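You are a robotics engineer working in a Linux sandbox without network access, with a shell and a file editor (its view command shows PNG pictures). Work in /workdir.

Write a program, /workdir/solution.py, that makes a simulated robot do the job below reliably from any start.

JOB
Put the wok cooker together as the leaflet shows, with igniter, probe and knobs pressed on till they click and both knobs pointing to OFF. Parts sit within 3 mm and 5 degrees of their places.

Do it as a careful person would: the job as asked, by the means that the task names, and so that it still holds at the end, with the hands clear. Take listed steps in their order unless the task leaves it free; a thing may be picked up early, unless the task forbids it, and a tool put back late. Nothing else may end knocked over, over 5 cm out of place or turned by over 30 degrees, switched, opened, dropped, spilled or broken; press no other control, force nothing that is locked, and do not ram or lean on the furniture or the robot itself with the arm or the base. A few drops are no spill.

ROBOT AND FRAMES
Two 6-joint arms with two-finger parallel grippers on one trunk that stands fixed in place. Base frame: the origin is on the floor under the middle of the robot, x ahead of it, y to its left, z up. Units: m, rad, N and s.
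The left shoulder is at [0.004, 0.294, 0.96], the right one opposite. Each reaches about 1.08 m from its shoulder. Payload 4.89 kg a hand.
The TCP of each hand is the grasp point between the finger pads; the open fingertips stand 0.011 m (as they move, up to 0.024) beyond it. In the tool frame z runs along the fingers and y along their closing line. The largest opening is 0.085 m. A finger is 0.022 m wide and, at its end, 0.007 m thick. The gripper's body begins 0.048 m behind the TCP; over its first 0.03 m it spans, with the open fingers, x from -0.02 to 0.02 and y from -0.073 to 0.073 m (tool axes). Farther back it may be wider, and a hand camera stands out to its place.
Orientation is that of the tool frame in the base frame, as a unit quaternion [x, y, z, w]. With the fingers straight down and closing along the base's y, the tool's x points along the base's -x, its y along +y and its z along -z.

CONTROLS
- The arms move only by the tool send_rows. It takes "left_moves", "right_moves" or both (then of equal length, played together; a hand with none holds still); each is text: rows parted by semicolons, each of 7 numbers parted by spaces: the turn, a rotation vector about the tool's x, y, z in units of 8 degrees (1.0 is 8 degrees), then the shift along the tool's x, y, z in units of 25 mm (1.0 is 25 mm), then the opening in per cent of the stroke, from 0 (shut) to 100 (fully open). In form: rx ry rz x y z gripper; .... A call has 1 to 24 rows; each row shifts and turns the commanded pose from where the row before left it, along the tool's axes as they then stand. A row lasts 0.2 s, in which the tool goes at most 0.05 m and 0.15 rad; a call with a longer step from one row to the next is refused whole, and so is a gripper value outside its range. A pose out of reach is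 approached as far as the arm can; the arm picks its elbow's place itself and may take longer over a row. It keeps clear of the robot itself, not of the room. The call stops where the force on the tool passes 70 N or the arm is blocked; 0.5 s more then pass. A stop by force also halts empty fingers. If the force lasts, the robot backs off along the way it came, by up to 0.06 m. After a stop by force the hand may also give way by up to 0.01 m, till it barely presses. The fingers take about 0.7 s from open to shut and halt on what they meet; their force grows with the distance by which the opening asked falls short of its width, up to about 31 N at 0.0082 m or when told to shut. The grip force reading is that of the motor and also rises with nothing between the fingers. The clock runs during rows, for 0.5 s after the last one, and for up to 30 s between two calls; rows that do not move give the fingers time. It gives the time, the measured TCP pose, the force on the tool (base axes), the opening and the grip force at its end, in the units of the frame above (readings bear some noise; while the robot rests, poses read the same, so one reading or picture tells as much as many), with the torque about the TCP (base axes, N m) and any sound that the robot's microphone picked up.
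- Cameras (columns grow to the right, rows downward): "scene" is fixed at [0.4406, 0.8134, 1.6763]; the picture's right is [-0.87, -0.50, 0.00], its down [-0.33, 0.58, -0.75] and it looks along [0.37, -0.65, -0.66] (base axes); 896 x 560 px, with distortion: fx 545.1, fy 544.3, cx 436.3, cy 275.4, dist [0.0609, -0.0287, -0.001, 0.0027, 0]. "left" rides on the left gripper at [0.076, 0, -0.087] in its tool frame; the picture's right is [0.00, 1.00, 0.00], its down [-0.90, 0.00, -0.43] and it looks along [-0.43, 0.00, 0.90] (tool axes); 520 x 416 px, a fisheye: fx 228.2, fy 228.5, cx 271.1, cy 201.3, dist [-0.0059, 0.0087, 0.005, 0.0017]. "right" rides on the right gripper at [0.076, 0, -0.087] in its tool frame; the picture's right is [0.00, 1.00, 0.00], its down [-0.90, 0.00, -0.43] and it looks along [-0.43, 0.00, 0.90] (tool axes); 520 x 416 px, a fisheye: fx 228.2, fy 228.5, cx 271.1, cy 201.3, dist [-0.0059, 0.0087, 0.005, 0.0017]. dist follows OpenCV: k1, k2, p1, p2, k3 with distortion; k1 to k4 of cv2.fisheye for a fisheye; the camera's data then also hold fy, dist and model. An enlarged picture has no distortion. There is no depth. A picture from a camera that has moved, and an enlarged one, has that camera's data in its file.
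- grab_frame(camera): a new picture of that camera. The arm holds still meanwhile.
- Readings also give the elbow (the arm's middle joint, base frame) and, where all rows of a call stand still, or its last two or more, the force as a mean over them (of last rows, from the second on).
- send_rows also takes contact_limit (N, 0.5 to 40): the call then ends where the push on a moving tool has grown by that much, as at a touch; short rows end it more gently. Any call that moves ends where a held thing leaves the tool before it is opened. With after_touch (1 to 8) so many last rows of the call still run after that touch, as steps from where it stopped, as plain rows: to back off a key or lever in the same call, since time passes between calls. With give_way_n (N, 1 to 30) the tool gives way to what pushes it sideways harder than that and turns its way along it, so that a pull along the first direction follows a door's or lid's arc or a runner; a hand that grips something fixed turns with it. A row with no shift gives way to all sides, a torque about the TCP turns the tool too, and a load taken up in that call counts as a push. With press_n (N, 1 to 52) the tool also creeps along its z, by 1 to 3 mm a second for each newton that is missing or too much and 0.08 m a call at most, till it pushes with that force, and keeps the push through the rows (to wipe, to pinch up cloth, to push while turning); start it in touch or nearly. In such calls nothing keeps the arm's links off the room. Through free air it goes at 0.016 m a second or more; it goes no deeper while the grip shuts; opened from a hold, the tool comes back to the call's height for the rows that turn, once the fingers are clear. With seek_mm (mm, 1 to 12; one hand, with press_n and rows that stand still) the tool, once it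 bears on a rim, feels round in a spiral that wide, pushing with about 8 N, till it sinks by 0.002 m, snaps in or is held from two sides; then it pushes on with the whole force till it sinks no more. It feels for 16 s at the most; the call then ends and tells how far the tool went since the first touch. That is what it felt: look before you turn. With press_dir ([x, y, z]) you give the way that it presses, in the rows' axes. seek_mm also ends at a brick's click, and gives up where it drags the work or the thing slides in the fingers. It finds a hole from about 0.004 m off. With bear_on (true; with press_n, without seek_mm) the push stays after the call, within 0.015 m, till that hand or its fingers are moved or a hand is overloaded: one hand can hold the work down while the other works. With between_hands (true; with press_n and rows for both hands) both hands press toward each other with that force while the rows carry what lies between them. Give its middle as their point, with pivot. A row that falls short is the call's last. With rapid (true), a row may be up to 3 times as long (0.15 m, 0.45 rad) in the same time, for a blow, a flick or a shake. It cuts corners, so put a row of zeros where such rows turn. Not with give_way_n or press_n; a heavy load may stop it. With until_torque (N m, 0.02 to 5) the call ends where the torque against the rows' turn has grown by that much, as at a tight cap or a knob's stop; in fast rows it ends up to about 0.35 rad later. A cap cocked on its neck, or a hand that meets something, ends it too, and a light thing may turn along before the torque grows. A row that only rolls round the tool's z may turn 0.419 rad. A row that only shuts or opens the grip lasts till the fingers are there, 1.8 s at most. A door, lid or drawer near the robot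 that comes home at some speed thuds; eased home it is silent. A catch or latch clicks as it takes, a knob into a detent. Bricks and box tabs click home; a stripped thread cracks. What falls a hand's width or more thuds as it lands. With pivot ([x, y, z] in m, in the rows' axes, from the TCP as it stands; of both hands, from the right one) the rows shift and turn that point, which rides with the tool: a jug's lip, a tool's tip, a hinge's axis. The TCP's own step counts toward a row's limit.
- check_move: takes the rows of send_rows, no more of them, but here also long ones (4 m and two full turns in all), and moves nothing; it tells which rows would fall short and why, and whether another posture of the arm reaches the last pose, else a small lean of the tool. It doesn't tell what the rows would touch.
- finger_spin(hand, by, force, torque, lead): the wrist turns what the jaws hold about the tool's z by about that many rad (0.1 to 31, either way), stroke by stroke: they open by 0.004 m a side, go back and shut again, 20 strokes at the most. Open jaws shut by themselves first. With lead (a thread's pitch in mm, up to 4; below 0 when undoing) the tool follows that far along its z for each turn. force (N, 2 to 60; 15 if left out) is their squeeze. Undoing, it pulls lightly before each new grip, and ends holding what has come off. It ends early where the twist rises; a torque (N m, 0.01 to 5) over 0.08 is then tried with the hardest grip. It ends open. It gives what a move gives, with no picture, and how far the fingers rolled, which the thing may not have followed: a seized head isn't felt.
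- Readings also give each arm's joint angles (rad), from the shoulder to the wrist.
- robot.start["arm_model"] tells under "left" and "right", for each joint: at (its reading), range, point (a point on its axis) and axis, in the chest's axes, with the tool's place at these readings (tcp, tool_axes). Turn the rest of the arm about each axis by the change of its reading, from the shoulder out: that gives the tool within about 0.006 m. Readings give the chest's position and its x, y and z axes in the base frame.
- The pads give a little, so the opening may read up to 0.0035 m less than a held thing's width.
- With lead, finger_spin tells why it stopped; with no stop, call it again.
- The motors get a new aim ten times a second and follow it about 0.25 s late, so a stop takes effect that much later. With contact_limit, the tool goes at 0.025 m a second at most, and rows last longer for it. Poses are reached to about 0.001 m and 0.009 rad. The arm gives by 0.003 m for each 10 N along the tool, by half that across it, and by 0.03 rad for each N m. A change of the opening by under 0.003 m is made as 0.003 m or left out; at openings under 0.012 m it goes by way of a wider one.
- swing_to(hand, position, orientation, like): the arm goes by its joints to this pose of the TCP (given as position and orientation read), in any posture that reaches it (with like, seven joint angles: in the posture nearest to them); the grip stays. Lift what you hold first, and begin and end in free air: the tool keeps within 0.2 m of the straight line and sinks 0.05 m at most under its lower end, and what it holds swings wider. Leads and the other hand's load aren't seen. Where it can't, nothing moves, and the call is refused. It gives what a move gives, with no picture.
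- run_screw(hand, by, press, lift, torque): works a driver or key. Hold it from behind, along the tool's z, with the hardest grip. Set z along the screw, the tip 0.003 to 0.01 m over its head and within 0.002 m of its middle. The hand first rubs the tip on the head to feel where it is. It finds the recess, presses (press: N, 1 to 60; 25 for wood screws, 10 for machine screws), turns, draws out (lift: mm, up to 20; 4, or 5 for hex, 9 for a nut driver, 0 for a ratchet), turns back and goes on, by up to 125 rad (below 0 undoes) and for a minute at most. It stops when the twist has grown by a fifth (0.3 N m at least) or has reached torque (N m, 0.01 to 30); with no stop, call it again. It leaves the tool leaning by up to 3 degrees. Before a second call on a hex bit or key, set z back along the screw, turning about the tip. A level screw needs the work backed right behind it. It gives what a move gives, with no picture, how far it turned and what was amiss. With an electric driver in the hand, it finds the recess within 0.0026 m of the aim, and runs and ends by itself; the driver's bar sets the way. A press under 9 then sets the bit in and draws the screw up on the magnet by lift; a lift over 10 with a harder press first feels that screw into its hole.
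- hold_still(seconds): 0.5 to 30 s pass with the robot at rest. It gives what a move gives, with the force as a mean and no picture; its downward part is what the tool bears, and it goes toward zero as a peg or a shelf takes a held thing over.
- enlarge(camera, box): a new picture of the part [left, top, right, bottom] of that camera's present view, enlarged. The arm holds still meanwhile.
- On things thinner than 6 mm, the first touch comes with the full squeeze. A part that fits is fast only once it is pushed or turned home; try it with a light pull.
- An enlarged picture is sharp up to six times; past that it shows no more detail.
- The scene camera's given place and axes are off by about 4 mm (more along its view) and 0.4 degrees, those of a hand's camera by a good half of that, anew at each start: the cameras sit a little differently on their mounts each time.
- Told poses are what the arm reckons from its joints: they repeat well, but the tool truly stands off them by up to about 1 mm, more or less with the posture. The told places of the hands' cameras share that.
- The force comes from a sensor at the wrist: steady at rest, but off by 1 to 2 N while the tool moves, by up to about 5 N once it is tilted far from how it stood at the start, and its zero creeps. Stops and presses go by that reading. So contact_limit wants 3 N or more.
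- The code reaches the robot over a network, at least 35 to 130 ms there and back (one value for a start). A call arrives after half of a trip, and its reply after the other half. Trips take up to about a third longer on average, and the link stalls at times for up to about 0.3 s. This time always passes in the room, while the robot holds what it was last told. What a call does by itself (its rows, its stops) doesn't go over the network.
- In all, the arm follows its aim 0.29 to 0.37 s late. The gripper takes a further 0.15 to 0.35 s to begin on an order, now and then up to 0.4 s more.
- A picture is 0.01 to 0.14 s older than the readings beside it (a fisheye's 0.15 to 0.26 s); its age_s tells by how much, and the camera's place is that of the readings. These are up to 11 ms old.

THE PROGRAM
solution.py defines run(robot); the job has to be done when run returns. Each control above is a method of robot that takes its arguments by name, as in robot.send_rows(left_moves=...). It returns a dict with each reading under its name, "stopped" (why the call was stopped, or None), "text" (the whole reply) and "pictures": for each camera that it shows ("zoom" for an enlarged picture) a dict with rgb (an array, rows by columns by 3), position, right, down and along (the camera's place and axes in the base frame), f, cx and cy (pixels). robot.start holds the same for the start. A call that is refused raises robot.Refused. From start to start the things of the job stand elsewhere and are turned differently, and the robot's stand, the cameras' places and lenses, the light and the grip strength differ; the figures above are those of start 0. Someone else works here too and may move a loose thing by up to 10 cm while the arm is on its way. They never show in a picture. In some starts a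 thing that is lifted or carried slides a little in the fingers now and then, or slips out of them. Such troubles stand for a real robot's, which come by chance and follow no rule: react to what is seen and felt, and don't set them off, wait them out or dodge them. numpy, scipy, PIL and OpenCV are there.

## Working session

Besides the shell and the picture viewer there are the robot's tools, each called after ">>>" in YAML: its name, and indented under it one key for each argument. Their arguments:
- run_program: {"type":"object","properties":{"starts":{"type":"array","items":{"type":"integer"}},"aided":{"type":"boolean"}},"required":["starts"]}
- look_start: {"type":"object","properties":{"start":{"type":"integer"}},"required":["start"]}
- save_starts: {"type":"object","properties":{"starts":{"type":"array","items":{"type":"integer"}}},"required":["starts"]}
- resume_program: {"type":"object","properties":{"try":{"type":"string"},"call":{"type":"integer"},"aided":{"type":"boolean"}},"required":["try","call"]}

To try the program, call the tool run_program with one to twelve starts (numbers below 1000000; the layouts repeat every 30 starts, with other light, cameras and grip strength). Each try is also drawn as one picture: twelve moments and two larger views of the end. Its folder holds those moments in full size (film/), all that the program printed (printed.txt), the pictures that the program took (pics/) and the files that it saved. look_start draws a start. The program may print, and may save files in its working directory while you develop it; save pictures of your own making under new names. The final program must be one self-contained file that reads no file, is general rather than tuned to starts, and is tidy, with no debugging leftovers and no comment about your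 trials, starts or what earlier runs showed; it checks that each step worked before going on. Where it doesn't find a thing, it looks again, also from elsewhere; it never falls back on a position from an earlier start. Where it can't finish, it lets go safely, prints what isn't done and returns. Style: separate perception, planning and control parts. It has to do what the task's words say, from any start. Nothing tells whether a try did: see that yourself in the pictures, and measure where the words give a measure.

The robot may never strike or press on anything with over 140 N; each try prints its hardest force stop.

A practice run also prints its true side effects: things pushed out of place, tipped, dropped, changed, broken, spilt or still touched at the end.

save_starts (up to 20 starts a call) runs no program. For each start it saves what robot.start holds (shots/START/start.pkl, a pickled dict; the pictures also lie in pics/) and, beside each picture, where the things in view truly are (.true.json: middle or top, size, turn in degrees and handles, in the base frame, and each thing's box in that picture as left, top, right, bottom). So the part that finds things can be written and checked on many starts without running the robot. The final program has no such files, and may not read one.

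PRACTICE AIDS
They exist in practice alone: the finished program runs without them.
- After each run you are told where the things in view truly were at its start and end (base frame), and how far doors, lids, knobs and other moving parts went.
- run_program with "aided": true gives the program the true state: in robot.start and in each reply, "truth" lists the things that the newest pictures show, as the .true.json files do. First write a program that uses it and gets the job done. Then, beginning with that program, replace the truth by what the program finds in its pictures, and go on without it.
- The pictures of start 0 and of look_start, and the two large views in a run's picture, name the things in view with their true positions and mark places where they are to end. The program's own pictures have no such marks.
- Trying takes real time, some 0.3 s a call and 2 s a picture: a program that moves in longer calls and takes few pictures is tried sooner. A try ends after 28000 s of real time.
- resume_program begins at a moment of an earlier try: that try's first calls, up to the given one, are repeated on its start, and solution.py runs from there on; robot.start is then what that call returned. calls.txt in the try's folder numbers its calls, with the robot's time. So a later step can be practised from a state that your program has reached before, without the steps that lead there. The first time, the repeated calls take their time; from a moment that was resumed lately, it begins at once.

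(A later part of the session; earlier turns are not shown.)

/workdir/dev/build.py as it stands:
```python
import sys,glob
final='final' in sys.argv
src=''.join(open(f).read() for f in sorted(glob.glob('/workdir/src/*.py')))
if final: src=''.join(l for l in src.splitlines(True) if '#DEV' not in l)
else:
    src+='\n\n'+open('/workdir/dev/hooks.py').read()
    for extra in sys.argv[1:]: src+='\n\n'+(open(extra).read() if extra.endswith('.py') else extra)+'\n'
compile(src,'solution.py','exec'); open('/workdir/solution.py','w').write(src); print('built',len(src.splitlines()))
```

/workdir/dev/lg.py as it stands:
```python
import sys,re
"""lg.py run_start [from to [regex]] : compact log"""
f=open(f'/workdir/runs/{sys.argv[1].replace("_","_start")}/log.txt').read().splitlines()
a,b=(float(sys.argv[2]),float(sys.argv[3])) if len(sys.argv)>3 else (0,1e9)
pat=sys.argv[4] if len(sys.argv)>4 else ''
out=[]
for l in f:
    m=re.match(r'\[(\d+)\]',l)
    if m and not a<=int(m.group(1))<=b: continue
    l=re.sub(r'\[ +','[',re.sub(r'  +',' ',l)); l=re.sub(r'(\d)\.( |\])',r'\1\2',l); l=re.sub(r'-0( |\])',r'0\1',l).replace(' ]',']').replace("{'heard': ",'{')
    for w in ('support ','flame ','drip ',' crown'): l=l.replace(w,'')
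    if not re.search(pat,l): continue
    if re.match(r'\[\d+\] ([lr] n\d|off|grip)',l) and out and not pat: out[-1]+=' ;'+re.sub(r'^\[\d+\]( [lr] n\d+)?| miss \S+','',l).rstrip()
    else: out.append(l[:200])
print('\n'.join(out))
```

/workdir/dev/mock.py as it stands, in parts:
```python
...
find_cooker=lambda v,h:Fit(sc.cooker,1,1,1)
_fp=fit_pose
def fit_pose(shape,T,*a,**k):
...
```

```bash
cd /workdir && sed -n 30,45p dev/mock.py; sed -i 's/^_fp=fit_pose/spigot_shows=lambda T,views: False\n_fp=fit_pose/' dev/mock.py; python3 dev/build.py && python3 dev/mock.py 1 | tail -3; cat /tmp/r1.txt | grep -v 'NEW \[\] LOST \[\]' | cut -c1-230
```

```text
if os.path.exists(f'/workdir/dev/scenes/{S}.pkl'):
    d=pickle.load(open(f'/workdir/dev/scenes/{S}.pkl','rb')); sc=Scene(shifted(d['cooker'],UP*(d['counter']+COOKER_HEIGHT-d['cooker'][2,3]))); sc.boards={BOARDS[i]:T for i,T in d['boards']}; sc.parts=[Part(globals()[k],T) for k,T,s in d['parts']]
calibrate_mount=lambda p,m:m
find_cooker=lambda v,h:Fit(sc.cooker,1,1,1)
_fp=fit_pose
def fit_pose(shape,T,*a,**k):
    if np.random.rand()<.05: _fp(shape,T,*a,**k)
    return Fit(k.get('prior',T) if k.get('prior') is not None else T,.9,.9,50)
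find_board=lambda scene,views,low,high:(BOARDS[int(low[1]<sc.middle[1])],Fit(sc.boards[BOARDS[int(low[1]<sc.middle[1])]],1,1,1))
def _find(self,wanted,*a,**k):
    if self.hints: self.scene.parts.append(self.hints[0]); return [self.hints[0]]
    out=[]; wanted=list(wanted)
    for p in sc.parts:
        if p.kind in wanted and not any(p is q for q in self.scene.parts) and np.all(p.middle[:2]>self.low[:2]) and np.all(p.middle[:2]<self.high[:2]):
            wanted.remove(p.kind); p.merit=1.5; out.append(p); self.scene.parts.append(p)
    return out
built 2575
The cooker is assembled.
clock 409 real 7 cpu 8
014_11 92 inspect 0s min 1.11 NEW ['crown 1.11 [0.689 0.418 0.922]'] LOST []
```

>>> run_program:
  starts: [4003,4037,4054,4088,4110,4143,4175,4209,4250,4285,4317,4349]
  aided: true

```text
start 4003: the program ran to its end; ended at 693 s after 347 calls; force stops 0; side effects: none; picture: runs/025_start4003/film.png
truly, at the start (base frame, m): wok cooker body middle [0.715, 0.085, 0.945], turned -90.0 degrees; drip bowl middle [0.679, 0.495, 0.92], turned -89.0 degrees; large grey crown middle [0.729, 0.308, 0.922], turned 128.0 degrees; small brass crown middle [0.529, 0.471, 0.919], turned 51.0 degrees; black flame ring middle [0.641, -0.137, 0.918], turned -90.0 degrees; black flame cap middle [0.527, -0.223, 0.92], turned 115.0 degrees; wok support finger middle [0.689, -0.383, 0.944], turned -91.0 degrees; wok support finger middle [0.609, -0.465, 0.909], turned 18.0 degrees; wok support finger middle [0.616, -0.249, 0.944], turned 168.0 degrees; wok support finger middle [0.776, -0.275, 0.912], turned 102.0 degrees; white igniter middle [0.578, 0.243, 0.919], turned 143.0 degrees; copper flame probe middle [0.608, 0.249, 0.919], turned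 95.0 degrees; black gas knob middle [0.513, -0.297, 0.924], turned 111.0 degrees; black gas knob middle [0.616, -0.339, 0.924], turned 110.0 degrees; small drying board middle [0.605, -0.235, 0.906], turned -90.0 degrees
truly, at the end (base frame, m): wok cooker body middle [0.715, 0.085, 0.945], turned -90.0 degrees; drip bowl middle [0.731, 0.086, 0.97], turned -120.0 degrees; large grey crown middle [0.731, 0.086, 0.984], turned 84.0 degrees; small brass crown middle [0.731, 0.085, 0.99], turned -15.0 degrees; black flame ring middle [0.731, 0.086, 0.994], turned -98.0 degrees; black flame cap middle [0.731, 0.086, 1.002], turned 121.0 degrees; wok support finger middle [0.798, 0.151, 0.994], turned 45.0 degrees; wok support finger middle [0.665, 0.018, 0.994], turned -135.0 degrees; wok support finger middle [0.797, 0.018, 0.994], turned -45.0 degrees; wok support finger middle [0.665, 0.151, 0.994], turned 135.0 degrees; white igniter middle [0.731, 0.113, 0.993], turned 87.0 degrees; copper flame probe middle [0.731, 0.056, 0.993], turned -84.0 degrees; black gas knob middle [0.579, 0.125, 0.974], turned -91.0 degrees; black gas knob middle [0.579, 0.045, 0.974], turned -90.0 degrees; large drying board middle [0.659, 0.411, 0.906], turned -89.0 degrees; small drying board middle [0.605, -0.235, 0.906], turned -90.0 degrees
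truly, parts that move: right pan cupboard door turns from 0 (shut) to 94 (open) degrees: 0 at the start, 0 to 0 on the way, 0 at the end; left pan cupboard door turns from 0 (shut) to 94 (open) degrees: 0 at the start, 0 to 0 on the way, 0 at the end; top drawer unit drawer slides from 0 (shut) to 475 (open) mm: 0 at the start, 0 to 0 on the way, 0 at the end
The cooker is assembled.
clock 693 real 1136 cpu 69

start 4037: the program ran to its end; ended at 593 s after 298 calls; force stops 0; side effects: none; picture: runs/025_start4037/film.png
truly, at the start (base frame, m): wok cooker body middle [0.715, 0.185, 0.945], turned -90.0 degrees; drip bowl middle [0.677, 0.583, 0.92], turned -79.0 degrees; large grey crown middle [0.668, 0.407, 0.922], turned -90.0 degrees; small brass crown middle [0.576, 0.347, 0.923], turned 74.0 degrees; black flame ring middle [0.678, -0.09, 0.918], turned 18.0 degrees; black flame cap middle [0.554, -0.145, 0.92], turned 34.0 degrees; wok support finger middle [0.67, -0.302, 0.944], turned 22.0 degrees; wok support finger middle [0.671, 0.022, 0.944], turned -11.0 degrees; wok support finger middle [0.578, -0.238, 0.944], turned -90.0 degrees; wok support finger middle [0.525, -0.27, 0.944], turned -77.0 degrees; white igniter middle [0.48, 0.446, 0.907], turned 26.0 degrees; copper flame probe middle [0.542, 0.405, 0.919], turned -38.0 degrees; black gas knob middle [0.489, -0.145, 0.92], turned -5.0 degrees; black gas knob middle [0.528, -0.062, 0.924], turned -90.0 degrees; small drying board middle [0.605, -0.135, 0.906], turned -90.0 degrees; large drying board middle [0.62, 0.512, 0.906], turned -90.0 degrees
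truly, at the end (base frame, m): wok cooker body middle [0.715, 0.185, 0.945], turned -90.0 degrees; drip bowl middle [0.73, 0.185, 0.97], turned -115.0 degrees; large grey crown middle [0.731, 0.185, 0.984], turned -149.0 degrees; small brass crown middle [0.732, 0.185, 0.99], turned -48.0 degrees; black flame ring middle [0.731, 0.184, 0.994], turned 101.0 degrees; black flame cap middle [0.731, 0.185, 1.002], turned 46.0 degrees; wok support finger middle [0.664, 0.251, 0.994], turned 135.0 degrees; wok support finger middle [0.664, 0.119, 0.994], turned -135.0 degrees; wok support finger middle [0.798, 0.118, 0.994], turned -46.0 degrees; wok support finger middle [0.798, 0.25, 0.994], turned 45.0 degrees; white igniter middle [0.731, 0.213, 0.993], turned -89.0 degrees; copper flame probe middle [0.731, 0.156, 0.993], turned -104.0 degrees; black gas knob middle [0.579, 0.145, 0.974], turned -90.0 degrees; black gas knob middle [0.579, 0.225, 0.974], turned -90.0 degrees; large drying board middle [0.62, 0.512, 0.906], turned -90.0 degrees
truly, parts that move: left pan cupboard door turns from 0 (shut) to 94 (open) degrees: 0 at the start, 0 to 0 on the way, 0 at the end; top drawer unit drawer slides from 0 (shut) to 475 (open) mm: 0 at the start, 0 to 0 on the way, 0 at the end; right pan cupboard door turns from 0 (shut) to 94 (open) degrees: 0 at the start, 0 to 0 on the way, 0 at the end
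Trouble: the grip on the grey crown failed.
The cooker is assembled.
clock 594 real 1031 cpu 64

start 4054: the program ran to its end; ended at 616 s after 308 calls; force stops 0; side effects: none; picture: runs/025_start4054/film.png
truly, at the start (base frame, m): wok cooker body middle [0.765, 0.035, 0.945], turned -90.0 degrees; drip bowl middle [0.608, 0.457, 0.92], turned -80.0 degrees; large grey crown middle [0.793, 0.341, 0.922], turned -172.0 degrees; small brass crown middle [0.756, 0.206, 0.923], turned 168.0 degrees; black flame ring middle [0.733, -0.199, 0.918], turned -84.0 degrees; black flame cap middle [0.654, -0.304, 0.92], turned -1.0 degrees; wok support finger middle [0.733, -0.395, 0.944], turned 43.0 degrees; wok support finger middle [0.762, -0.317, 0.944], turned 178.0 degrees; wok support finger middle [0.619, -0.433, 0.944], turned 129.0 degrees; wok support finger middle [0.557, -0.377, 0.944], turned 90.0 degrees; white igniter middle [0.64, 0.17, 0.907], turned -94.0 degrees; copper flame probe middle [0.613, 0.315, 0.919], turned -100.0 degrees; black gas knob middle [0.551, -0.151, 0.924], turned -98.0 degrees; black gas knob middle [0.578, -0.212, 0.924], turned -90.0 degrees; small drying board middle [0.655, -0.285, 0.906], turned -90.0 degrees; large drying board middle [0.67, 0.362, 0.906], turned -90.0 degrees
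truly, at the end (base frame, m): wok cooker body middle [0.765, 0.035, 0.945], turned -90.0 degrees; drip bowl middle [0.781, 0.035, 0.97], turned -122.0 degrees; large grey crown middle [0.781, 0.035, 0.984], turned 147.0 degrees; small brass crown middle [0.782, 0.035, 0.99], turned 176.0 degrees; black flame ring middle [0.781, 0.035, 0.994], turned -24.0 degrees; black flame cap middle [0.781, 0.036, 1.002], turned 36.0 degrees; wok support finger middle [0.715, -0.032, 0.994], turned -135.0 degrees; wok support finger middle [0.847, 0.101, 0.994], turned 45.0 degrees; wok support finger middle [0.848, -0.031, 0.994], turned -45.0 degrees; wok support finger middle [0.715, 0.101, 0.994], turned 135.0 degrees; white igniter middle [0.781, 0.063, 0.993], turned 176.0 degrees; copper flame probe middle [0.781, 0.006, 0.993], turned -159.0 degrees; black gas knob middle [0.629, 0.075, 0.974], turned -90.0 degrees; black gas knob middle [0.629, -0.005, 0.974], turned -90.0 degrees; large drying board middle [0.67, 0.362, 0.906], turned -90.0 degrees; small drying board middle [0.655, -0.285, 0.906], turned -90.0 degrees
truly, parts that move: left pan cupboard door turns from 0 (shut) to 94 (open) degrees: 0 at the start, 0 to 0 on the way, 0 at the end; top drawer unit drawer slides from 0 (shut) to 475 (open) mm: 0 at the start, 0 to 0 on the way, 0 at the end; right pan cupboard door turns from 0 (shut) to 94 (open) degrees: 0 at the start, 0 to 0 on the way, 0 at the end
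The cooker is assembled.
clock 616 real 1027 cpu 64

start 4088: the program ran to its end; ended at 712 s after 371 calls; force stops 0; side effects: none; picture: runs/025_start4088/film.png
truly, at the start (base frame, m): wok cooker body middle [0.897, 0.234, 0.945], turned -91.0 degrees; drip bowl middle [0.926, 0.629, 0.92], turned 98.0 degrees; large grey crown middle [0.894, 0.455, 0.922], turned -93.0 degrees; small brass crown middle [0.741, 0.443, 0.923], turned -124.0 degrees; black flame ring middle [0.842, 0.008, 0.918], turned -90.0 degrees; black flame cap middle [0.734, -0.087, 0.92], turned -90.0 degrees; wok support finger middle [0.858, -0.193, 0.944], turned -6.0 degrees; wok support finger middle [0.835, -0.114, 0.944], turned -105.0 degrees; wok support finger middle [0.779, -0.193, 0.944], turned -90.0 degrees; wok support finger middle [0.725, -0.193, 0.944], turned -90.0 degrees; white igniter middle [0.775, 0.545, 0.919], turned -69.0 degrees; copper flame probe middle [0.764, 0.577, 0.919], turned 143.0 degrees; black gas knob middle [0.729, 0.053, 0.924], turned -90.0 degrees; black gas knob middle [0.729, -0.017, 0.924], turned -90.0 degrees
truly, at the end (base frame, m): wok cooker body middle [0.897, 0.234, 0.945], turned -91.0 degrees; drip bowl middle [0.913, 0.234, 0.97], turned 64.0 degrees; large grey crown middle [0.912, 0.234, 0.984], turned -97.0 degrees; small brass crown middle [0.912, 0.234, 0.99], turned 167.0 degrees; black flame ring middle [0.912, 0.233, 0.994], turned -104.0 degrees; black flame cap middle [0.912, 0.233, 1.002], turned -104.0 degrees; wok support finger middle [0.845, 0.168, 0.994], turned -136.0 degrees; wok support finger middle [0.847, 0.301, 0.994], turned 134.0 degrees; wok support finger middle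 [0.978, 0.167, 0.994], turned -46.0 degrees; wok support finger middle [0.98, 0.299, 0.994], turned 44.0 degrees; white igniter middle [0.913, 0.262, 0.993], turned 178.0 degrees; copper flame probe middle [0.913, 0.205, 0.993], turned -162.0 degrees; black gas knob middle [0.761, 0.275, 0.974], turned -91.0 degrees; black gas knob middle [0.761, 0.195, 0.974], turned -91.0 degrees
truly, parts that move: top drawer unit drawer slides from 0 (shut) to 475 (open) mm: 0 at the start, 0 to 0 on the way, 0 at the end; right pan cupboard door turns from 0 (shut) to 94 (open) degrees: 0 at the start, 0 to 0 on the way, 0 at the end
Trouble: the left arm stopped on its way: stopped in row 4 (left hand): the held thing left the tool; the commanded pose is now the measured one.
Trouble: the left arm stopped on its way: stopped in row 5 (left hand): the held thing left the tool; the commanded pose is now the measured one.
Trouble: the flame ring is not as it was seen.
Trouble: the support finger is not as it was seen.
The cooker is assembled.
clock 712 real 1118 cpu 79

start 4110: the program ran to its end; ended at 608 s after 334 calls; force stops 0; side effects: none; picture: runs/025_start4110/film.png
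truly, at the start (base frame, m): wok cooker body middle [0.845, 0.038, 0.945], turned -91.0 degrees; drip bowl middle [0.792, 0.445, 0.92], turned -90.0 degrees; large grey crown middle [0.863, 0.25, 0.922], turned 179.0 degrees; small brass crown middle [0.679, 0.241, 0.923], turned -128.0 degrees; black flame ring middle [0.791, -0.187, 0.918], turned -90.0 degrees; black flame cap middle [0.839, -0.307, 0.92], turned -94.0 degrees; wok support finger middle [0.862, -0.402, 0.944], turned 151.0 degrees; wok support finger middle [0.782, -0.388, 0.944], turned -90.0 degrees; wok support finger middle [0.685, -0.364, 0.944], turned -173.0 degrees; wok support finger middle [0.659, -0.273, 0.944], turned -112.0 degrees; white igniter middle [0.808, 0.333, 0.919], turned 148.0 degrees; copper flame probe middle [0.67, 0.404, 0.919], turned 6.0 degrees; black gas knob middle [0.678, -0.142, 0.924], turned -90.0 degrees; black gas knob middle [0.729, -0.293, 0.924], turned 158.0 degrees; large drying board middle [0.77, 0.362, 0.906], turned -90.0 degrees; small drying board middle [0.755, -0.285, 0.906], turned -90.0 degrees
truly, at the end (base frame, m): wok cooker body middle [0.845, 0.038, 0.945], turned -91.0 degrees; drip bowl middle [0.861, 0.038, 0.97], turned -87.0 degrees; large grey crown middle [0.861, 0.038, 0.984], turned -130.0 degrees; small brass crown middle [0.861, 0.038, 0.99], turned 179.0 degrees; black flame ring middle [0.861, 0.038, 0.994], turned -44.0 degrees; black flame cap middle [0.861, 0.038, 1.002], turned -64.0 degrees; wok support finger middle [0.796, 0.106, 0.994], turned 134.0 degrees; wok support finger middle [0.793, -0.028, 0.994], turned -136.0 degrees; wok support finger middle [0.926, -0.03, 0.994], turned -46.0 degrees; wok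 support finger middle [0.929, 0.104, 0.994], turned 44.0 degrees; white igniter middle [0.861, 0.067, 0.993], turned -158.0 degrees; copper flame probe middle [0.86, 0.01, 0.993], turned -142.0 degrees; black gas knob middle [0.708, 0.001, 0.974], turned -91.0 degrees; black gas knob middle [0.71, 0.081, 0.974], turned -91.0 degrees
truly, parts that move: left pan cupboard door turns from 0 (shut) to 94 (open) degrees: 0 at the start, 0 to 0 on the way, 0 at the end; top drawer unit drawer slides from 0 (shut) to 475 (open) mm: 0 at the start, 0 to 0 on the way, 0 at the end; right pan cupboard door turns from 0 (shut) to 94 (open) degrees: 0 at the start, 0 to 0 on the way, 0 at the end
Trouble: the grey crown is not as it was seen.
The cooker is assembled.
clock 608 real 1065 cpu 58

start 4143: the program ran to its end; ended at 673 s after 337 calls; force stops 0; side effects: none; picture: runs/025_start4143/film.png
truly, at the start (base frame, m): wok cooker body middle [0.815, 0.035, 0.945], turned -90.0 degrees; drip bowl middle [0.742, 0.442, 0.92], turned -90.0 degrees; large grey crown middle [0.822, 0.263, 0.922], turned -44.0 degrees; small brass crown middle [0.666, 0.225, 0.923], turned -113.0 degrees; black flame ring middle [0.753, -0.18, 0.918], turned -162.0 degrees; black flame cap middle [0.633, -0.282, 0.92], turned -90.0 degrees; wok support finger middle [0.798, -0.379, 0.944], turned -145.0 degrees; wok support finger middle [0.726, -0.367, 0.944], turned 94.0 degrees; wok support finger middle [0.678, -0.388, 0.944], turned -90.0 degrees; wok support finger middle [0.608, -0.376, 0.944], turned 67.0 degrees; white igniter middle [0.624, 0.399, 0.919], turned 124.0 degrees; copper flame probe middle [0.613, 0.187, 0.919], turned -41.0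 degrees; black gas knob middle [0.612, -0.124, 0.924], turned -118.0 degrees; black gas knob middle [0.628, -0.212, 0.924], turned -90.0 degrees; small drying board middle [0.705, -0.285, 0.906], turned -90.0 degrees
truly, at the end (base frame, m): wok cooker body middle [0.815, 0.035, 0.945], turned -90.0 degrees; drip bowl middle [0.831, 0.035, 0.97], turned -108.0 degrees; large grey crown middle [0.83, 0.035, 0.984], turned -105.0 degrees; small brass crown middle [0.83, 0.035, 0.99], turned -132.0 degrees; black flame ring middle [0.83, 0.036, 0.994], turned -167.0 degrees; black flame cap middle [0.83, 0.035, 1.002], turned -90.0 degrees; wok support finger middle [0.764, -0.032, 0.994], turned -135.0 degrees; wok support finger middle [0.897, 0.101, 0.994], turned 45.0 degrees; wok support finger middle [0.764, 0.101, 0.994], turned 135.0 degrees; wok support finger middle [0.897, -0.032, 0.994], turned -45.0 degrees; white igniter middle [0.831, 0.063, 0.993], turned -170.0 degrees; copper flame probe middle [0.831, 0.006, 0.993], turned -178.0 degrees; black gas knob middle [0.679, 0.075, 0.974], turned -90.0 degrees; black gas knob middle [0.679, -0.005, 0.974], turned -90.0 degrees
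truly, parts that move: left pan cupboard door turns from 0 (shut) to 94 (open) degrees: 0 at the start, 0 to 0 on the way, 0 at the end; top drawer unit drawer slides from 0 (shut) to 475 (open) mm: 0 at the start, 0 to 0 on the way, 0 at the end; right pan cupboard door turns from 0 (shut) to 94 (open) degrees: 0 at the start, 0 to 0 on the way, 0 at the end
Trouble: the igniter is not as it was seen.
Trouble: the left arm stopped on its way: stopped in row 6 (left hand): the held thing left the tool; the commanded pose is now the measured one.
Trouble: the left arm stopped on its way: stopped in row 4 (left hand): the held thing left the tool; the commanded pose is now the measured one.
The cooker is assembled.
clock 673 real 1095 cpu 62

start 4175: the program ran to its end; ended at 594 s after 299 calls; force stops 0; side effects: none; picture: runs/025_start4175/film.png
truly, at the start (base frame, m): wok cooker body middle [0.744, 0.031, 0.945], turned -91.0 degrees; drip bowl middle [0.692, 0.445, 0.92], turned -90.0 degrees; large grey crown middle [0.718, 0.257, 0.922], turned -90.0 degrees; small brass crown middle [0.603, 0.267, 0.923], turned -15.0 degrees; black flame ring middle [0.694, -0.195, 0.918], turned -91.0 degrees; black flame cap middle [0.773, -0.298, 0.913], turned -88.0 degrees; wok support finger middle [0.736, -0.397, 0.944], turned -91.0 degrees; wok support finger middle [0.66, -0.293, 0.944], turned -170.0 degrees; wok support finger middle [0.628, -0.395, 0.944], turned -91.0 degrees; wok support finger middle [0.57, -0.262, 0.944], turned -107.0 degrees; white igniter middle [0.624, 0.318, 0.919], turned 25.0 degrees; copper flame probe middle [0.523, 0.373, 0.907], turned 12.0 degrees; black gas knob middle [0.571, -0.147,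 0.924], turned -158.0 degrees; black gas knob middle [0.682, -0.405, 0.924], turned 116.0 degrees; small drying board middle [0.657, -0.292, 0.906], turned -91.0 degrees; large drying board middle [0.67, 0.362, 0.906], turned -90.0 degrees
truly, at the end (base frame, m): wok cooker body middle [0.744, 0.031, 0.945], turned -91.0 degrees; drip bowl middle [0.76, 0.031, 0.97], turned -128.0 degrees; large grey crown middle [0.76, 0.03, 0.984], turned -126.0 degrees; small brass crown middle [0.76, 0.03, 0.99], turned -4.0 degrees; black flame ring middle [0.76, 0.031, 0.994], turned -67.0 degrees; black flame cap middle [0.76, 0.03, 1.002], turned -42.0 degrees; wok support finger middle [0.695, 0.098, 0.994], turned 134.0 degrees; wok support finger middle [0.824, -0.038, 0.994], turned -46.0 degrees; wok support finger middle [0.692, -0.035, 0.994], turned -136.0 degrees; wok support finger middle [0.827, 0.096, 0.994], turned 44.0 degrees; white igniter middle [0.76, 0.059, 0.993], turned 36.0 degrees; copper flame probe middle [0.759, 0.002, 0.993], turned -34.0 degrees; black gas knob middle [0.608, 0.073, 0.974], turned -91.0 degrees; black gas knob middle [0.607, -0.007, 0.974], turned -91.0 degrees; large drying board middle [0.67, 0.362, 0.906], turned -90.0 degrees; small drying board middle [0.657, -0.292, 0.906], turned -91.0 degrees
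truly, parts that move: left pan cupboard door turns from 0 (shut) to 94 (open) degrees: 0 at the start, 0 to 0 on the way, 0 at the end; top drawer unit drawer slides from 0 (shut) to 475 (open) mm: 0 at the start, 0 to 0 on the way, 0 at the end; right pan cupboard door turns from 0 (shut) to 94 (open) degrees: 0 at the start, 0 to 0 on the way, 0 at the end
Trouble: the left arm stopped on its way: stopped in row 4 (left hand): the held thing left the tool; the commanded pose is now the measured one.
The cooker is assembled.
clock 594 real 1053 cpu 59

start 4209: the program ran to its end; ended at 603 s after 316 calls; force stops 0; side effects: none; picture: runs/025_start4209/film.png
truly, at the start (base frame, m): wok cooker body middle [0.815, 0.135, 0.945], turned -90.0 degrees; drip bowl middle [0.742, 0.545, 0.92], turned -90.0 degrees; large grey crown middle [0.768, 0.357, 0.922], turned -90.0 degrees; small brass crown middle [0.589, 0.326, 0.918], turned 74.0 degrees; black flame ring middle [0.802, -0.074, 0.918], turned -83.0 degrees; black flame cap middle [0.643, -0.354, 0.92], turned -135.0 degrees; wok support finger middle [0.786, -0.288, 0.944], turned -90.0 degrees; wok support finger middle [0.724, -0.365, 0.944], turned 115.0 degrees; wok support finger middle [0.722, -0.184, 0.944], turned -13.0 degrees; wok support finger middle [0.612, -0.265, 0.944], turned 104.0 degrees; white igniter middle [0.708, 0.437, 0.919], turned -145.0 degrees; copper flame probe middle [0.636, 0.515, 0.919], turned -163.0 degrees; black gas knob middle [0.628, -0.042, 0.924], turned -90.0 degrees; black gas knob middle [0.695, -0.252, 0.924], turned 120.0 degrees; small drying board middle [0.705, -0.185, 0.906], turned -90.0 degrees
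truly, at the end (base frame, m): wok cooker body middle [0.815, 0.135, 0.945], turned -90.0 degrees; drip bowl middle [0.831, 0.134, 0.97], turned -125.0 degrees; large grey crown middle [0.83, 0.134, 0.984], turned -153.0 degrees; small brass crown middle [0.83, 0.134, 0.99], turned 17.0 degrees; black flame ring middle [0.83, 0.134, 0.994], turned -39.0 degrees; black flame cap middle [0.83, 0.134, 1.002], turned -113.0 degrees; wok support finger middle [0.765, 0.201, 0.994], turned 135.0 degrees; wok support finger middle [0.764, 0.069, 0.994], turned -135.0 degrees; wok support finger middle [0.897, 0.069, 0.994], turned -45.0 degrees; wok support finger middle [0.897, 0.2, 0.994], turned 45.0 degrees; white igniter middle [0.831, 0.163, 0.993], turned 172.0 degrees; copper flame probe middle [0.831, 0.106, 0.993], turned -147.0 degrees; black gas knob middle [0.679, 0.175, 0.974], turned -90.0 degrees; black gas knob middle [0.679, 0.095, 0.974], turned -90.0 degrees; large drying board middle [0.72, 0.462, 0.906], turned -90.0 degrees
truly, parts that move: left pan cupboard door turns from 0 (shut) to 94 (open) degrees: 0 at the start, 0 to 0 on the way, 0 at the end; top drawer unit drawer slides from 0 (shut) to 475 (open) mm: 0 at the start, 0 to 0 on the way, 0 at the end; right pan cupboard door turns from 0 (shut) to 94 (open) degrees: 0 at the start, 0 to 0 on the way, 0 at the end
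The cooker is assembled.
clock 603 real 1054 cpu 63

start 4250: the program ran to its end; ended at 655 s after 327 calls; force stops 0; side effects: none; picture: runs/025_start4250/film.png
truly, at the start (base frame, m): wok cooker body middle [0.915, 0.085, 0.945], turned -90.0 degrees; drip bowl middle [0.898, 0.509, 0.92], turned 52.0 degrees; large grey crown middle [0.854, 0.309, 0.922], turned -90.0 degrees; small brass crown middle [0.753, 0.254, 0.923], turned -104.0 degrees; black flame ring middle [0.856, -0.196, 0.918], turned 105.0 degrees; black flame cap middle [0.731, -0.234, 0.92], turned -90.0 degrees; wok support finger middle [0.963, -0.38, 0.922], turned 177.0 degrees; wok support finger middle [0.852, -0.415, 0.944], turned 78.0 degrees; wok support finger middle [0.787, -0.384, 0.944], turned -78.0 degrees; wok support finger middle [0.72, -0.369, 0.944], turned -98.0 degrees; white igniter middle [0.724, 0.304, 0.919], turned -7.0 degrees; copper flame probe middle [0.71, 0.488, 0.919], turned -77.0 degrees; black gas knob middle [0.726, -0.094, 0.924], turned -90.0 degrees; black gas knob middle [0.726, -0.164, 0.924], turned -90.0 degrees; small drying board middle [0.803, -0.237, 0.906], turned -90.0 degrees
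truly, at the end (base frame, m): wok cooker body middle [0.915, 0.085, 0.945], turned -90.0 degrees; drip bowl middle [0.931, 0.085, 0.97], turned 55.0 degrees; large grey crown middle [0.931, 0.085, 0.984], turned -138.0 degrees; small brass crown middle [0.931, 0.086, 0.99], turned -155.0 degrees; black flame ring middle [0.932, 0.086, 0.994], turned 125.0 degrees; black flame cap middle [0.931, 0.086, 1.002], turned -87.0 degrees; wok support finger middle [0.864, 0.019, 0.994], turned -135.0 degrees; wok support finger middle [0.864, 0.151, 0.994], turned 135.0 degrees; wok support finger middle [0.998, 0.018, 0.994], turned -45.0 degrees; wok support finger middle [0.998, 0.152, 0.994], turned 45.0 degrees; white igniter middle [0.931, 0.114, 0.993], turned 103.0 degrees; copper flame probe middle [0.931, 0.057, 0.993], turned -148.0 degrees; black gas knob middle [0.779, 0.125, 0.974], turned -90.0 degrees; black gas knob middle [0.779, 0.045, 0.974], turned -90.0 degrees
truly, parts that move: left pan cupboard door turns from 0 (shut) to 94 (open) degrees: 0 at the start, 0 to 0 on the way, 0 at the end; top drawer unit drawer slides from 0 (shut) to 475 (open) mm: 0 at the start, 0 to 0 on the way, 0 at the end; right pan cupboard door turns from 0 (shut) to 94 (open) degrees: 0 at the start, 0 to 0 on the way, 0 at the end
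Trouble: the knob did not click.
The cooker is assembled.
clock 655 real 1079 cpu 63

start 4285: the program ran to its end; ended at 628 s after 314 calls; force stops 0; side effects: none; picture: runs/025_start4285/film.png
truly, at the start (base frame, m): wok cooker body middle [0.815, 0.085, 0.945], turned -90.0 degrees; drip bowl middle [0.775, 0.484, 0.92], turned 13.0 degrees; large grey crown middle [0.775, 0.308, 0.922], turned -90.0 degrees; small brass crown middle [0.61, 0.5, 0.923], turned -165.0 degrees; black flame ring middle [0.78, -0.147, 0.918], turned -10.0 degrees; black flame cap middle [0.65, -0.294, 0.92], turned -148.0 degrees; wok support finger middle [0.785, -0.382, 0.944], turned -105.0 degrees; wok support finger middle [0.71, -0.407, 0.944], turned 112.0 degrees; wok support finger middle [0.865, -0.256, 0.922], turned 170.0 degrees; wok support finger middle [0.742, -0.278, 0.944], turned 77.0 degrees; white igniter middle [0.611, 0.383, 0.919], turned -32.0 degrees; copper flame probe middle [0.61, 0.267, 0.919], turned -124.0 degrees; black gas knob middle [0.616, -0.075, 0.924], turned -168.0 degrees; black gas knob middle [0.628, -0.162, 0.924], turned -90.0 degrees; small drying board middle [0.705, -0.235, 0.906], turned -90.0 degrees
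truly, at the end (base frame, m): wok cooker body middle [0.815, 0.085, 0.945], turned -90.0 degrees; drip bowl middle [0.831, 0.086, 0.97], turned -20.0 degrees; large grey crown middle [0.831, 0.086, 0.984], turned -106.0 degrees; small brass crown middle [0.831, 0.086, 0.99], turned 122.0 degrees; black flame ring middle [0.832, 0.087, 0.994], turned -20.0 degrees; black flame cap middle [0.831, 0.086, 1.002], turned -107.0 degrees; wok support finger middle [0.765, 0.019, 0.994], turned -135.0 degrees; wok support finger middle [0.897, 0.019, 0.994], turned -45.0 degrees; wok support finger middle [0.764, 0.152, 0.994], turned 135.0 degrees; wok support finger middle [0.898, 0.151, 0.994], turned 45.0 degrees; white igniter middle [0.831, 0.114, 0.993], turned 114.0 degrees; copper flame probe middle [0.831, 0.056, 0.993], turned 178.0 degrees; black gas knob middle [0.679, 0.125, 0.974], turned -90.0 degrees; black gas knob middle [0.679, 0.045, 0.974], turned -90.0 degrees; large drying board middle [0.726, 0.412, 0.906], turned -90.0 degrees
truly, parts that move: left pan cupboard door turns from 0 (shut) to 94 (open) degrees: 0 at the start, 0 to 0 on the way, 0 at the end; top drawer unit drawer slides from 0 (shut) to 475 (open) mm: 0 at the start, 0 to 0 on the way, 0 at the end; right pan cupboard door turns from 0 (shut) to 94 (open) degrees: 0 at the start, 0 to 0 on the way, 0 at the end
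The cooker is assembled.
clock 628 real 1079 cpu 64

start 4317: the program ran to its end; ended at 652 s after 330 calls; force stops 0; side effects: none; picture: runs/025_start4317/film.png
truly, at the start (base frame, m): wok cooker body middle [0.692, 0.088, 0.945], turned 91.0 degrees; drip bowl middle [0.754, 0.495, 0.92], turned -15.0 degrees; large grey crown middle [0.739, 0.319, 0.922], turned -4.0 degrees; small brass crown middle [0.601, 0.359, 0.923], turned -21.0 degrees; black flame ring middle [0.691, -0.137, 0.918], turned -90.0 degrees; black flame cap middle [0.567, -0.254, 0.92], turned 28.0 degrees; wok support finger middle [0.81, -0.275, 0.91], turned 87.0 degrees; wok support finger middle [0.694, -0.36, 0.944], turned 83.0 degrees; wok support finger middle [0.63, -0.341, 0.944], turned 119.0 degrees; wok support finger middle [0.574, -0.338, 0.944], turned -90.0 degrees; white igniter middle [0.581, 0.536, 0.919], turned 24.0 degrees; copper flame probe middle [0.606, 0.474, 0.919], turned 138.0 degrees; black gas knob middle [0.578, -0.092, 0.924], turned -90.0 degrees; black gas knob middle [0.54, -0.183, 0.92], turned 15.0 degrees; small drying board middle [0.655, -0.235, 0.906], turned -90.0 degrees
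truly, at the end (base frame, m): wok cooker body middle [0.692, 0.088, 0.945], turned 91.0 degrees; drip bowl middle [0.676, 0.089, 0.97], turned -47.0 degrees; large grey crown middle [0.676, 0.088, 0.984], turned -39.0 degrees; small brass crown middle [0.676, 0.088, 0.99], turned -81.0 degrees; black flame ring middle [0.676, 0.088, 0.994], turned -55.0 degrees; black flame cap middle [0.676, 0.089, 1.002], turned 90.0 degrees; wok support finger middle [0.608, 0.153, 0.994], turned 135.0 degrees; wok support finger middle [0.742, 0.154, 0.994], turned 46.0 degrees; wok support finger middle [0.744, 0.022, 0.994], turned -44.0 degrees; wok support finger middle [0.61, 0.021, 0.994], turned -135.0 degrees; white igniter middle [0.676, 0.059, 0.993], turned -13.0 degrees; copper flame probe middle [0.676, 0.116, 0.993], turned 127.0 degrees; black gas knob middle [0.828, 0.049, 0.974], turned 91.0 degrees; black gas knob middle [0.828, 0.129, 0.974], turned 90.0 degrees; large drying board middle [0.659, 0.413, 0.906], turned -91.0 degrees
truly, parts that move: left pan cupboard door turns from 0 (shut) to 94 (open) degrees: 0 at the start, 0 to 0 on the way, 0 at the end; top drawer unit drawer slides from 0 (shut) to 475 (open) mm: 0 at the start, 0 to 0 on the way, 0 at the end; right pan cupboard door turns from 0 (shut) to 94 (open) degrees: 0 at the start, 0 to 0 on the way, 0 at the end
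Trouble: the igniter is not as it was seen.
Trouble: the right arm stopped on its way: stopped in row 17 (right hand): the held thing left the tool; the commanded pose is now the measured one.
The cooker is assembled.
clock 652 real 1116 cpu 65

start 4349: the program ran to its end; ended at 532 s after 277 calls; force stops 0; side effects: none; picture: runs/025_start4349/film.png
truly, at the start (base frame, m): wok cooker body middle [0.715, 0.135, 0.945], turned -90.0 degrees; drip bowl middle [0.705, 0.542, 0.92], turned -11.0 degrees; large grey crown middle [0.66, 0.364, 0.922], turned -91.0 degrees; small brass crown middle [0.512, 0.368, 0.923], turned 67.0 degrees; black flame ring middle [0.624, -0.065, 0.918], turned 179.0 degrees; black flame cap middle [0.515, -0.105, 0.92], turned -153.0 degrees; wok support finger middle [0.719, -0.356, 0.944], turned 165.0 degrees; wok support finger middle [0.658, -0.263, 0.944], turned -165.0 degrees; wok support finger middle [0.578, -0.288, 0.944], turned -90.0 degrees; wok support finger middle [0.503, -0.219, 0.944], turned 95.0 degrees; white igniter middle [0.568, 0.58, 0.919], turned -164.0 degrees; copper flame probe middle [0.535, 0.566, 0.919], turned 121.0 degrees; black gas knob middle [0.528, -0.042, 0.924], turned -90.0 degrees; black gas knob middle [0.618, -0.189, 0.924], turned -140.0 degrees; small drying board middle [0.605, -0.185, 0.906], turned -90.0 degrees
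truly, at the end (base frame, m): wok cooker body middle [0.715, 0.135, 0.945], turned -90.0 degrees; drip bowl middle [0.732, 0.135, 0.97], turned -47.0 degrees; large grey crown middle [0.731, 0.135, 0.984], turned -142.0 degrees; small brass crown middle [0.731, 0.135, 0.99], turned 10.0 degrees; black flame ring middle [0.732, 0.135, 0.994], turned 170.0 degrees; black flame cap middle [0.731, 0.135, 1.002], turned -125.0 degrees; wok support finger middle [0.665, 0.068, 0.994], turned -135.0 degrees; wok support finger middle [0.665, 0.202, 0.994], turned 135.0 degrees; wok support finger middle [0.798, 0.069, 0.994], turned -45.0 degrees; wok support finger middle [0.798, 0.202, 0.994], turned 45.0 degrees; white igniter middle [0.731, 0.163, 0.993], turned 173.0 degrees; copper flame probe middle [0.731, 0.106, 0.993], turned -131.0 degrees; black gas knob middle [0.579, 0.095, 0.974], turned -91.0 degrees; black gas knob middle [0.579, 0.175, 0.974], turned -91.0 degrees; large drying board middle [0.613, 0.47, 0.906], turned -91.0 degrees
truly, parts that move: left pan cupboard door turns from 0 (shut) to 94 (open) degrees: 0 at the start, 0 to 0 on the way, 0 at the end; top drawer unit drawer slides from 0 (shut) to 475 (open) mm: 0 at the start, 0 to 0 on the way, 0 at the end; right pan cupboard door turns from 0 (shut) to 94 (open) degrees: 0 at the start, 0 to 0 on the way, 0 at the end
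The cooker is assembled.
clock 532 real 918 cpu 58
```

```bash
cd /workdir && cp -r src dev/src_025; python3 dev/lg.py 025_4250 480 660 | cut -c1-420; python3 dev/lg.py 025_4037 0 700 'grey|grip on|Trouble' | cut -c1-200; cat src/50_control.py
```

```text
[481] #229 held finger: c0.87 s0.86 n90 mv[0.2 0.3 0] tn[0.3 -0.2 0.1] | [0.5 -0.4 0.5] t0
[481] #230 assembly: c0.71 s0.59 n297 mv[-1 0.5 0.6] tn[0.2 -0.1 0.2] | [1.4 -0.3 0] t0 ; 9 F[0 2 0] w12.0 touch ; off [0.2 0.7 0.6] ; off [0.2 0.7 0.6] ; off [0.2 0.7 0.6]
[498] #237 cooker check: c0.00 s0.00 n0 mv[0 0 0] tn[0 0 0] | [0.4 0.3 0.6] t0
[498] #238 check finger: c0.78 s0.63 n458 mv[-0.5 -1.2 -0.3] tn[-0.1 -0.4 -0.2] | [0.7 1 1.1] t0
[498] #239 check finger: c0.67 s0.63 n492 mv[-0.6 -0.4 -0.5] tn[0.2 0.1 -0.4] | [-0.3 0.2 1.3] t0
[498] #240 check finger: c0.61 s0.57 n487 mv[-1 -0.5 0.6] tn[-0.5 -0.1 -0.1] | [0.1 1.3 0.3] t0
[498] #241 check finger: c0.63 s0.60 n407 mv[-0.1 -0.1 0.2] tn[0.1 0.3 -0.5] | [0.2 0.9 0.5] t0
[504] #243 follow: c0.38 s0.48 n228 mv[0.4 -1.7 0] tn[0 0 -0.2] | [0 2 0.6] t0
[504] == knob left cost 0.0 tilt 0/0 gap 7 grip 0
[514] #246 pick knob: c0.51 s0.49 n302 mv[1.3 0.8 -0.4] tn[0 -0.2 1.3] | [-1.3 -0.6 0.7] t0 ; grip 13.7 reads 14.0
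[524] #252 held knob: c0.84 s0.78 n193 mv[0 0 -0.4] tn[-0.1 0.3 0.4] | [-0.8 -0.2 1.7] t0
[524] #253 assembly: c0.80 s0.73 n78 mv[0 0.6 0.5] tn[0 0 0] | [0.4 -0.3 0.1] t0 ; 9 F[-1 -1 1] w14.0 touch ; off [0.4 0.1 0.5] ; off [0.4 0.1 0.5] ; off [0.4 0.1 0.5] ; F[-1 -1 8] w14.0 ; off press [0 0 7] z3.4 ; F[-1 -1 10] w14.0 ; off press [0 0 9] z3.3 ; F[-1 0 13] w14.0 ; off press [-1 1 13] z3.3 ; F[1 -3 15] w14.0 {'snap'} ; off press [2 -2 14] z2.1
[539] == knob right cost 0.1 tilt 12/12 gap 7 grip 4
[546] #265 pick knob: c0.55 s0.52 n306 mv[1 0.3 -0.6] tn[-0.1 -0.1 0.2] | [-0.9 -0.1 1.1] t0 ; grip 13.7 reads 14.0
[556] #271 held knob: c0.82 s0.78 n200 mv[0.6 0 -0.3] tn[0.2 2 0.6] | [-1.1 0.3 1] t0
[556] #272 assembly: c0.77 s0.70 n80 mv[0 0.4 0.5] tn[0 -0.1 0.1] | [0.4 -0.2 0.1] t0 ; 9 F[1 1 -1] w14.0 touch ; off [0 -0.1 10.6] ; off press [4 3 1] z-0.1 ; off [0.2 0.2 7.8] ; off [0.2 0.2 7.8] ; off press [2 1 0] z6.9 ; off press [2 0 1] z6.1 ; off press [0 1 -1] z3.6 ; off press [0 0 2] z3.4 ; F[-1 1 5] w14.0 ; off press [0 0 5] z3.2 ; F[-1 1 7] w14.0 ; off press [0 0 6] z3.1 ; F[-1 0 10] w14.0 ; off press [0 0
[576] !! Trouble: the knob did not click.
[580] #290 follow: c0.22 s0.49 n215 mv[-1.5 0.5 0] tn[0 0 0.3] | [1.9 -0.3 0.6] t0
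[587] #294 inspect: knob 1.42 [0.779 0.045 0.974] t0
[587] == knob left cost 0.0 tilt 0/0 gap 7 grip 0
[598] #297 pick knob: c0.45 s0.46 n301 mv[0.4 0.7 0.3] tn[0.2 -0.1 0.2] | [-0.8 -0.5 0.9] t0 ; grip 13.7 reads 14.0
[608] #303 held knob: c0.82 s0.77 n194 mv[0.4 0 0] tn[0 0 0.1] | [-1 -0.5 1.9] t0
[608] #304 assembly: c0.68 s0.73 n31 mv[0.3 0.4 0] tn[0 0 0] | [0.1 -0.2 0.6] t0 ; 9 F[-1 -1 0] w14.0 touch ; off [0.3 -0.2 0.9] ; off [0.3 -0.2 0.9] ; off [0.3 -0.2 0.9] ; F[-1 0 7] w14.0 ; off press [-1 0 8] z3.3 ; F[-1 0 9] w14.0 ; off press [0 0 9] z3.2 ; F[-2 0 12] w14.0 ; off press [-1 0 13] z3.2 ; F[0 1 16] w14.0 ; off press [1 1 16] z3.1 ; F[-1 1 18] w14.0 {'snap'} ; off press [0 1 18] z2.1
[629] #317 cooker check: c0.00 s0.00 n0 mv[0 0 0] tn[0 0 0] | [0.4 0.3 0.6] t0
[629] #318 check knob: c0.63 s0.59 n663 mv[0.2 0.4 -0.8] tn[-0.8 0.2 -0.7] | [-0.8 -0.1 1.5] t0
[629] #319 check knob: c0.64 s0.62 n670 mv[0.9 0 -1.2] tn[-0.7 0.1 -0.4] | [-1.5 0.2 2] t0
[638] #322 cooker check: c0.00 s0.00 n0 mv[0 0 0] tn[0 0 0] | [0.4 0.3 0.6] t0
[638] #323 check cap: c0.86 s0.81 n315 mv[0.5 0.9 -0.2] tn[0.1 0 0] | [-0.9 0.4 0.9] t0
[638] #324 check ring: c0.71 s0.66 n712 mv[0.6 0.6 0.2] tn[0.2 0.1 0] | [0 0.6 1] t0
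[646] #327 cooker check: c0.00 s0.00 n0 mv[0 0 0] tn[0 0 0] | [0.4 0.3 0.6] t0
[646] #328 check finger: c0.71 s0.66 n449 mv[-0.2 -0.9 0.1] tn[0.2 -0.4 -0.1] | [0.4 0.7 0.7] t0
[646] #329 check finger: c0.76 s0.72 n491 mv[-0.8 0 0] tn[0.4 -0.3 -0.6] | [-0.1 -0.2 0.8] t0
[646] #330 check finger: c0.70 s0.68 n440 mv[-0.9 -0.4 0.4] tn[0.3 -0.1 0.3] | [0 1.1 0.4] t0
[646] #331 check finger: c0.66 s0.65 n415 mv[0.6 0.4 0.2] tn[0.4 -0.3 0] | [-0.5 0.5 0.5] t0
[655] !! The cooker is assembled.
[200] == grey left cost 0.0 tilt 0/0 gap 7 grip 1
[203] #95 pick grey: c0.66 s0.66 n313 mv[0.5 0.4 -0.6] tn[0.3 -0.3 0] | [0.4 -0.7 1] t0
[219] !! Trouble: the grip on the grey failed.
[222] == grey left cost 0.0 tilt 0/0 gap 7 grip 1
[225] #108 pick grey: c0.69 s0.70 n315 mv[0.7 0 -0.5] tn[0.2 -0.4 0] | [0 -0.6 0.9] t0
[236] #114 held grey: c0.64 s0.67 n200 mv[-0.2 0 0.3] tn[0.2 0 0] | [-1.4 0.2 0.3] t1
[277] #137 check grey: c0.73 s0.76 n672 mv[0.9 -0.2 -0.4] tn[-0.1 -0.3 0] | [-0.5 0.1 1.3] t0
# ======================================================================================
# Control: one arm with its gripper and camera, and the pair of them
# ======================================================================================

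class Trouble(Exception):
    """Something did not go as planned; another attempt may put it right."""


class Arm:
    LONGEST_ROW, MOST_ROWS = 45 * MM, 24
    GIVE = 0.15 * MM  # by how much the hand yields sideways for each newton

    def __init__(self, robot, side):
        self.robot, self.side = robot, side
        self.opening = STROKE  # as last ordered
        self.clicked = False   # whether a part was heard to click home, and not to come off again
        self.note(robot.start)
        self.aim = self.tool   # where the rows sent so far have left the commanded pose
        self.fisheye = robot.start["pictures"][side]
        self.told_mount = inverse(self.tool) @ camera_pose(self.fisheye)
        self.mount = None

    def note(self, reply):
        rotation = Rotation.from_quat(reply[f"{self.side}_orientation"]).as_matrix()
        self.tool = pose(rotation, reply[f"{self.side}_position"])
        self.width = reply[f"{self.side}_opening"]
        self.force = np.array(reply[f"{self.side}_force"])
        heard = str(reply.get("heard", ""))
        home, off = max(heard.rfind("snap"), heard.rfind("click")), heard.rfind("pop")
        if home != off:
            self.clicked = home > off

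    def call(self, control, **arguments):
        try:
            return control(**arguments)
        except self.robot.Refused as refusal:
            raise Trouble(f"the robot refused a call: {refusal}") from refusal

    def send(self, poses, loaded=False, **options):
        """Take the tool through the poses, a row each; gives why the robot stopped, or None.

        What a free hand misses its aim by is made up for in the next rows; a loaded one is bound to miss it.
        """
        for first in range(0, len(poses), self.MOST_ROWS):
            rows, aim = [], self.aim
            for T in poses[first:first + self.MOST_ROWS]:
                step, aim = inverse(aim) @ T, T
                row = (*turn_vector(step[:3, :3]) / (8 * DEG), *step[:3, 3] / (25 * MM), 100 * self.opening / STROKE)
                rows.append(" ".join(f"{value:.4f}" for value in row))
            reply = self.call(self.robot.send_rows, **{f"{self.side}_moves": "; ".join(rows)}, **options)
            strain = np.linalg.norm(reply[f"{self.side}_force"]) - np.linalg.norm(self.force)
            self.note(reply)
            miss = pose_steps(np.array([aim, self.tool]), 0.15)[0]
            dev_reply(self, reply, options, len(rows), miss)  #DEV
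            if reply["stopped"]:
                self.aim = self.tool
                return reply["stopped"]
            if not loaded and not options and miss > 4 * MM and strain > 8:
                self.aim = aim
                return "it met something"
            self.aim = aim if loaded else between(aim, self.tool, 1 if miss > 2.5 * MM else 0.4)
            if miss > 20 * MM:
                self.aim = self.tool
                return "it fell short"
        return None

    def line(self, goal, step, start=None):
        start = self.aim if start is None else start
        count = int(pose_steps(np.array([start, goal]))[0] / step) + 1
        return [between(start, goal, (k + 1) / count) for k in range(count)]

    def follow(self, path):
        """Move through free air along closely spaced poses, gently at both ends."""
        way = np.append(0, np.cumsum(pose_steps(path) + 1e-9))
        for count in itertools.count(1):
            rows = np.arange(1, count + 1)
            steps = np.minimum(np.minimum(rows * 0.018, rows[::-1] * 0.012), self.LONGEST_ROW)
            if steps.sum() >= way[-1]:
                break
        places = np.interp(np.cumsum(steps) * way[-1] / steps.sum(), way, np.arange(len(path)))
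        poses = [between(path[int(p)], path[min(int(p) + 1, len(path) - 1)], p % 1) for p in places]
        stopped = self.send(poses + poses[-1:])
        if stopped:
            raise Trouble(f"the {self.side} arm stopped on its way: {stopped}")

    def glide(self, goal):
        self.follow(np.array([self.aim] + self.line(goal, 0.01)))

    def feel(self, goal, slow, force=4):
        """Move straight towards goal, slowly over the last stretch, till it takes the force; gives whether it did."""
        length = np.linalg.norm(goal[:3, 3] - self.aim[:3, 3])
        near = between(goal, self.aim, min(slow / max(length, 1e-6), 1))
        return self.send(self.line(near, 5 * MM) + self.line(goal, 1.5 * MM, near), True, contact_limit=force) is not None

    def press(self, force, floor, unloaded):
        """Push down in steps, easing any sideways load, till a click, the force (over the unloaded reading) or a height."""
        for step in (3.5, *8 * [1.8]):
            load = self.force - unloaded
            if self.clicked or load[2] > force or self.tool[2, 3] < floor:
                break
            self.send(self.line(shifted(self.aim, load * [1, 1, 0] * self.GIVE - step * MM * UP), 2 * MM), True)
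            dev_note(f"off press {(self.force - unloaded).round()} z{(self.tool[2, 3] - floor) * 1000:.1f}")  #DEV
        self.send([self.tool], True)

    def seek(self):
        """Feel round for the way in while bearing down on a rim."""
        self.send([self.aim] * 5, press_n=10, seek_mm=4, press_dir=(-self.aim[2, :3]).round(4).tolist())

    def set_opening(self, opening):
        self.opening = float(np.clip(opening, 0, STROKE))
        self.send([self.aim])

    def enlarged(self, box):
        box = np.clip(box, 0, np.tile(self.fisheye["rgb"].shape[1::-1], 2)).round().astype(int).tolist()
        reply = self.call(self.robot.enlarge, camera=self.side, box=box)
        dev_truth(reply)  #DEV
        return reply["pictures"]["zoom"]

    def calibrate(self):
        """Find the camera's true place on the hand from its open fingers; gives whether it is known."""
        if self.mount is None:
            self.mount = calibrate_mount(self.enlarged([150, 190, 392, 330]), self.told_mount)
        return self.mount is not None

    def look(self, point, radius):
        """An enlarged view of what lies within radius of a point."""
        sight = apply(inverse(self.tool @ self.told_mount), point)
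        distance, f = np.linalg.norm(sight), self.fisheye["f"]
        centre = (self.fisheye["cx"], self.fisheye["cy"]) + f * angle_between(sight, UP) * unit(sight[:2])
        half = max(f * np.arctan(radius / distance), 44)
        picture = self.enlarged(np.concatenate([centre - half, centre + half]))
        self.tool = camera_pose(picture) @ inverse(self.told_mount)
        mount = self.told_mount if self.mount is None else self.mount
        return View(picture, self.tool @ mount, (self.tool, self.width), distance)


class Rig:
    """Both arms at the counter. One at a time is out over it; the other waits at its side."""

    def __init__(self, arms, planner):
        self.arms, self.planner = arms, planner
        self.active = None
        self.load = None  # (part, its pose in the tool frame) while the active hand holds one

    def travel(self, arm, goal):
        if self.active not in (None, arm):
            self.park(self.active)
        self.active = arm
        arm.follow(self.planner.path(arm.side, arm.aim, goal, max(arm.opening, arm.width), self.load))

    def park(self, arm):
        sign = self.planner.kinematics[arm.side].sign
        self.travel(arm, pose(DOWN, [0.42, 0.48 * sign, self.planner.scene.counter + 0.33]))
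        self.active = None

    def nearest_arm(self, point):
        return min(self.arms.values(), key=lambda arm: np.linalg.norm(point - self.planner.kinematics[arm.side].base)
                   - 0.15 * (arm is self.active))

    def views_of(self, point, radius, distance, sights):
        """Views of a place by the empty hand, one for each (azimuth, elevation) that it can take up."""
        arm, views = self.nearest_arm(point), []
        for azimuth, elevation in sights:
            tool = self.planner.viewpoint(arm.side, arm.aim, point, azimuth, elevation, distance)
            if tool is not None:
                arm.opening = STROKE
                self.travel(arm, tool)
                if arm.calibrate():
                    views.append(arm.look(point, radius))
        return views
```

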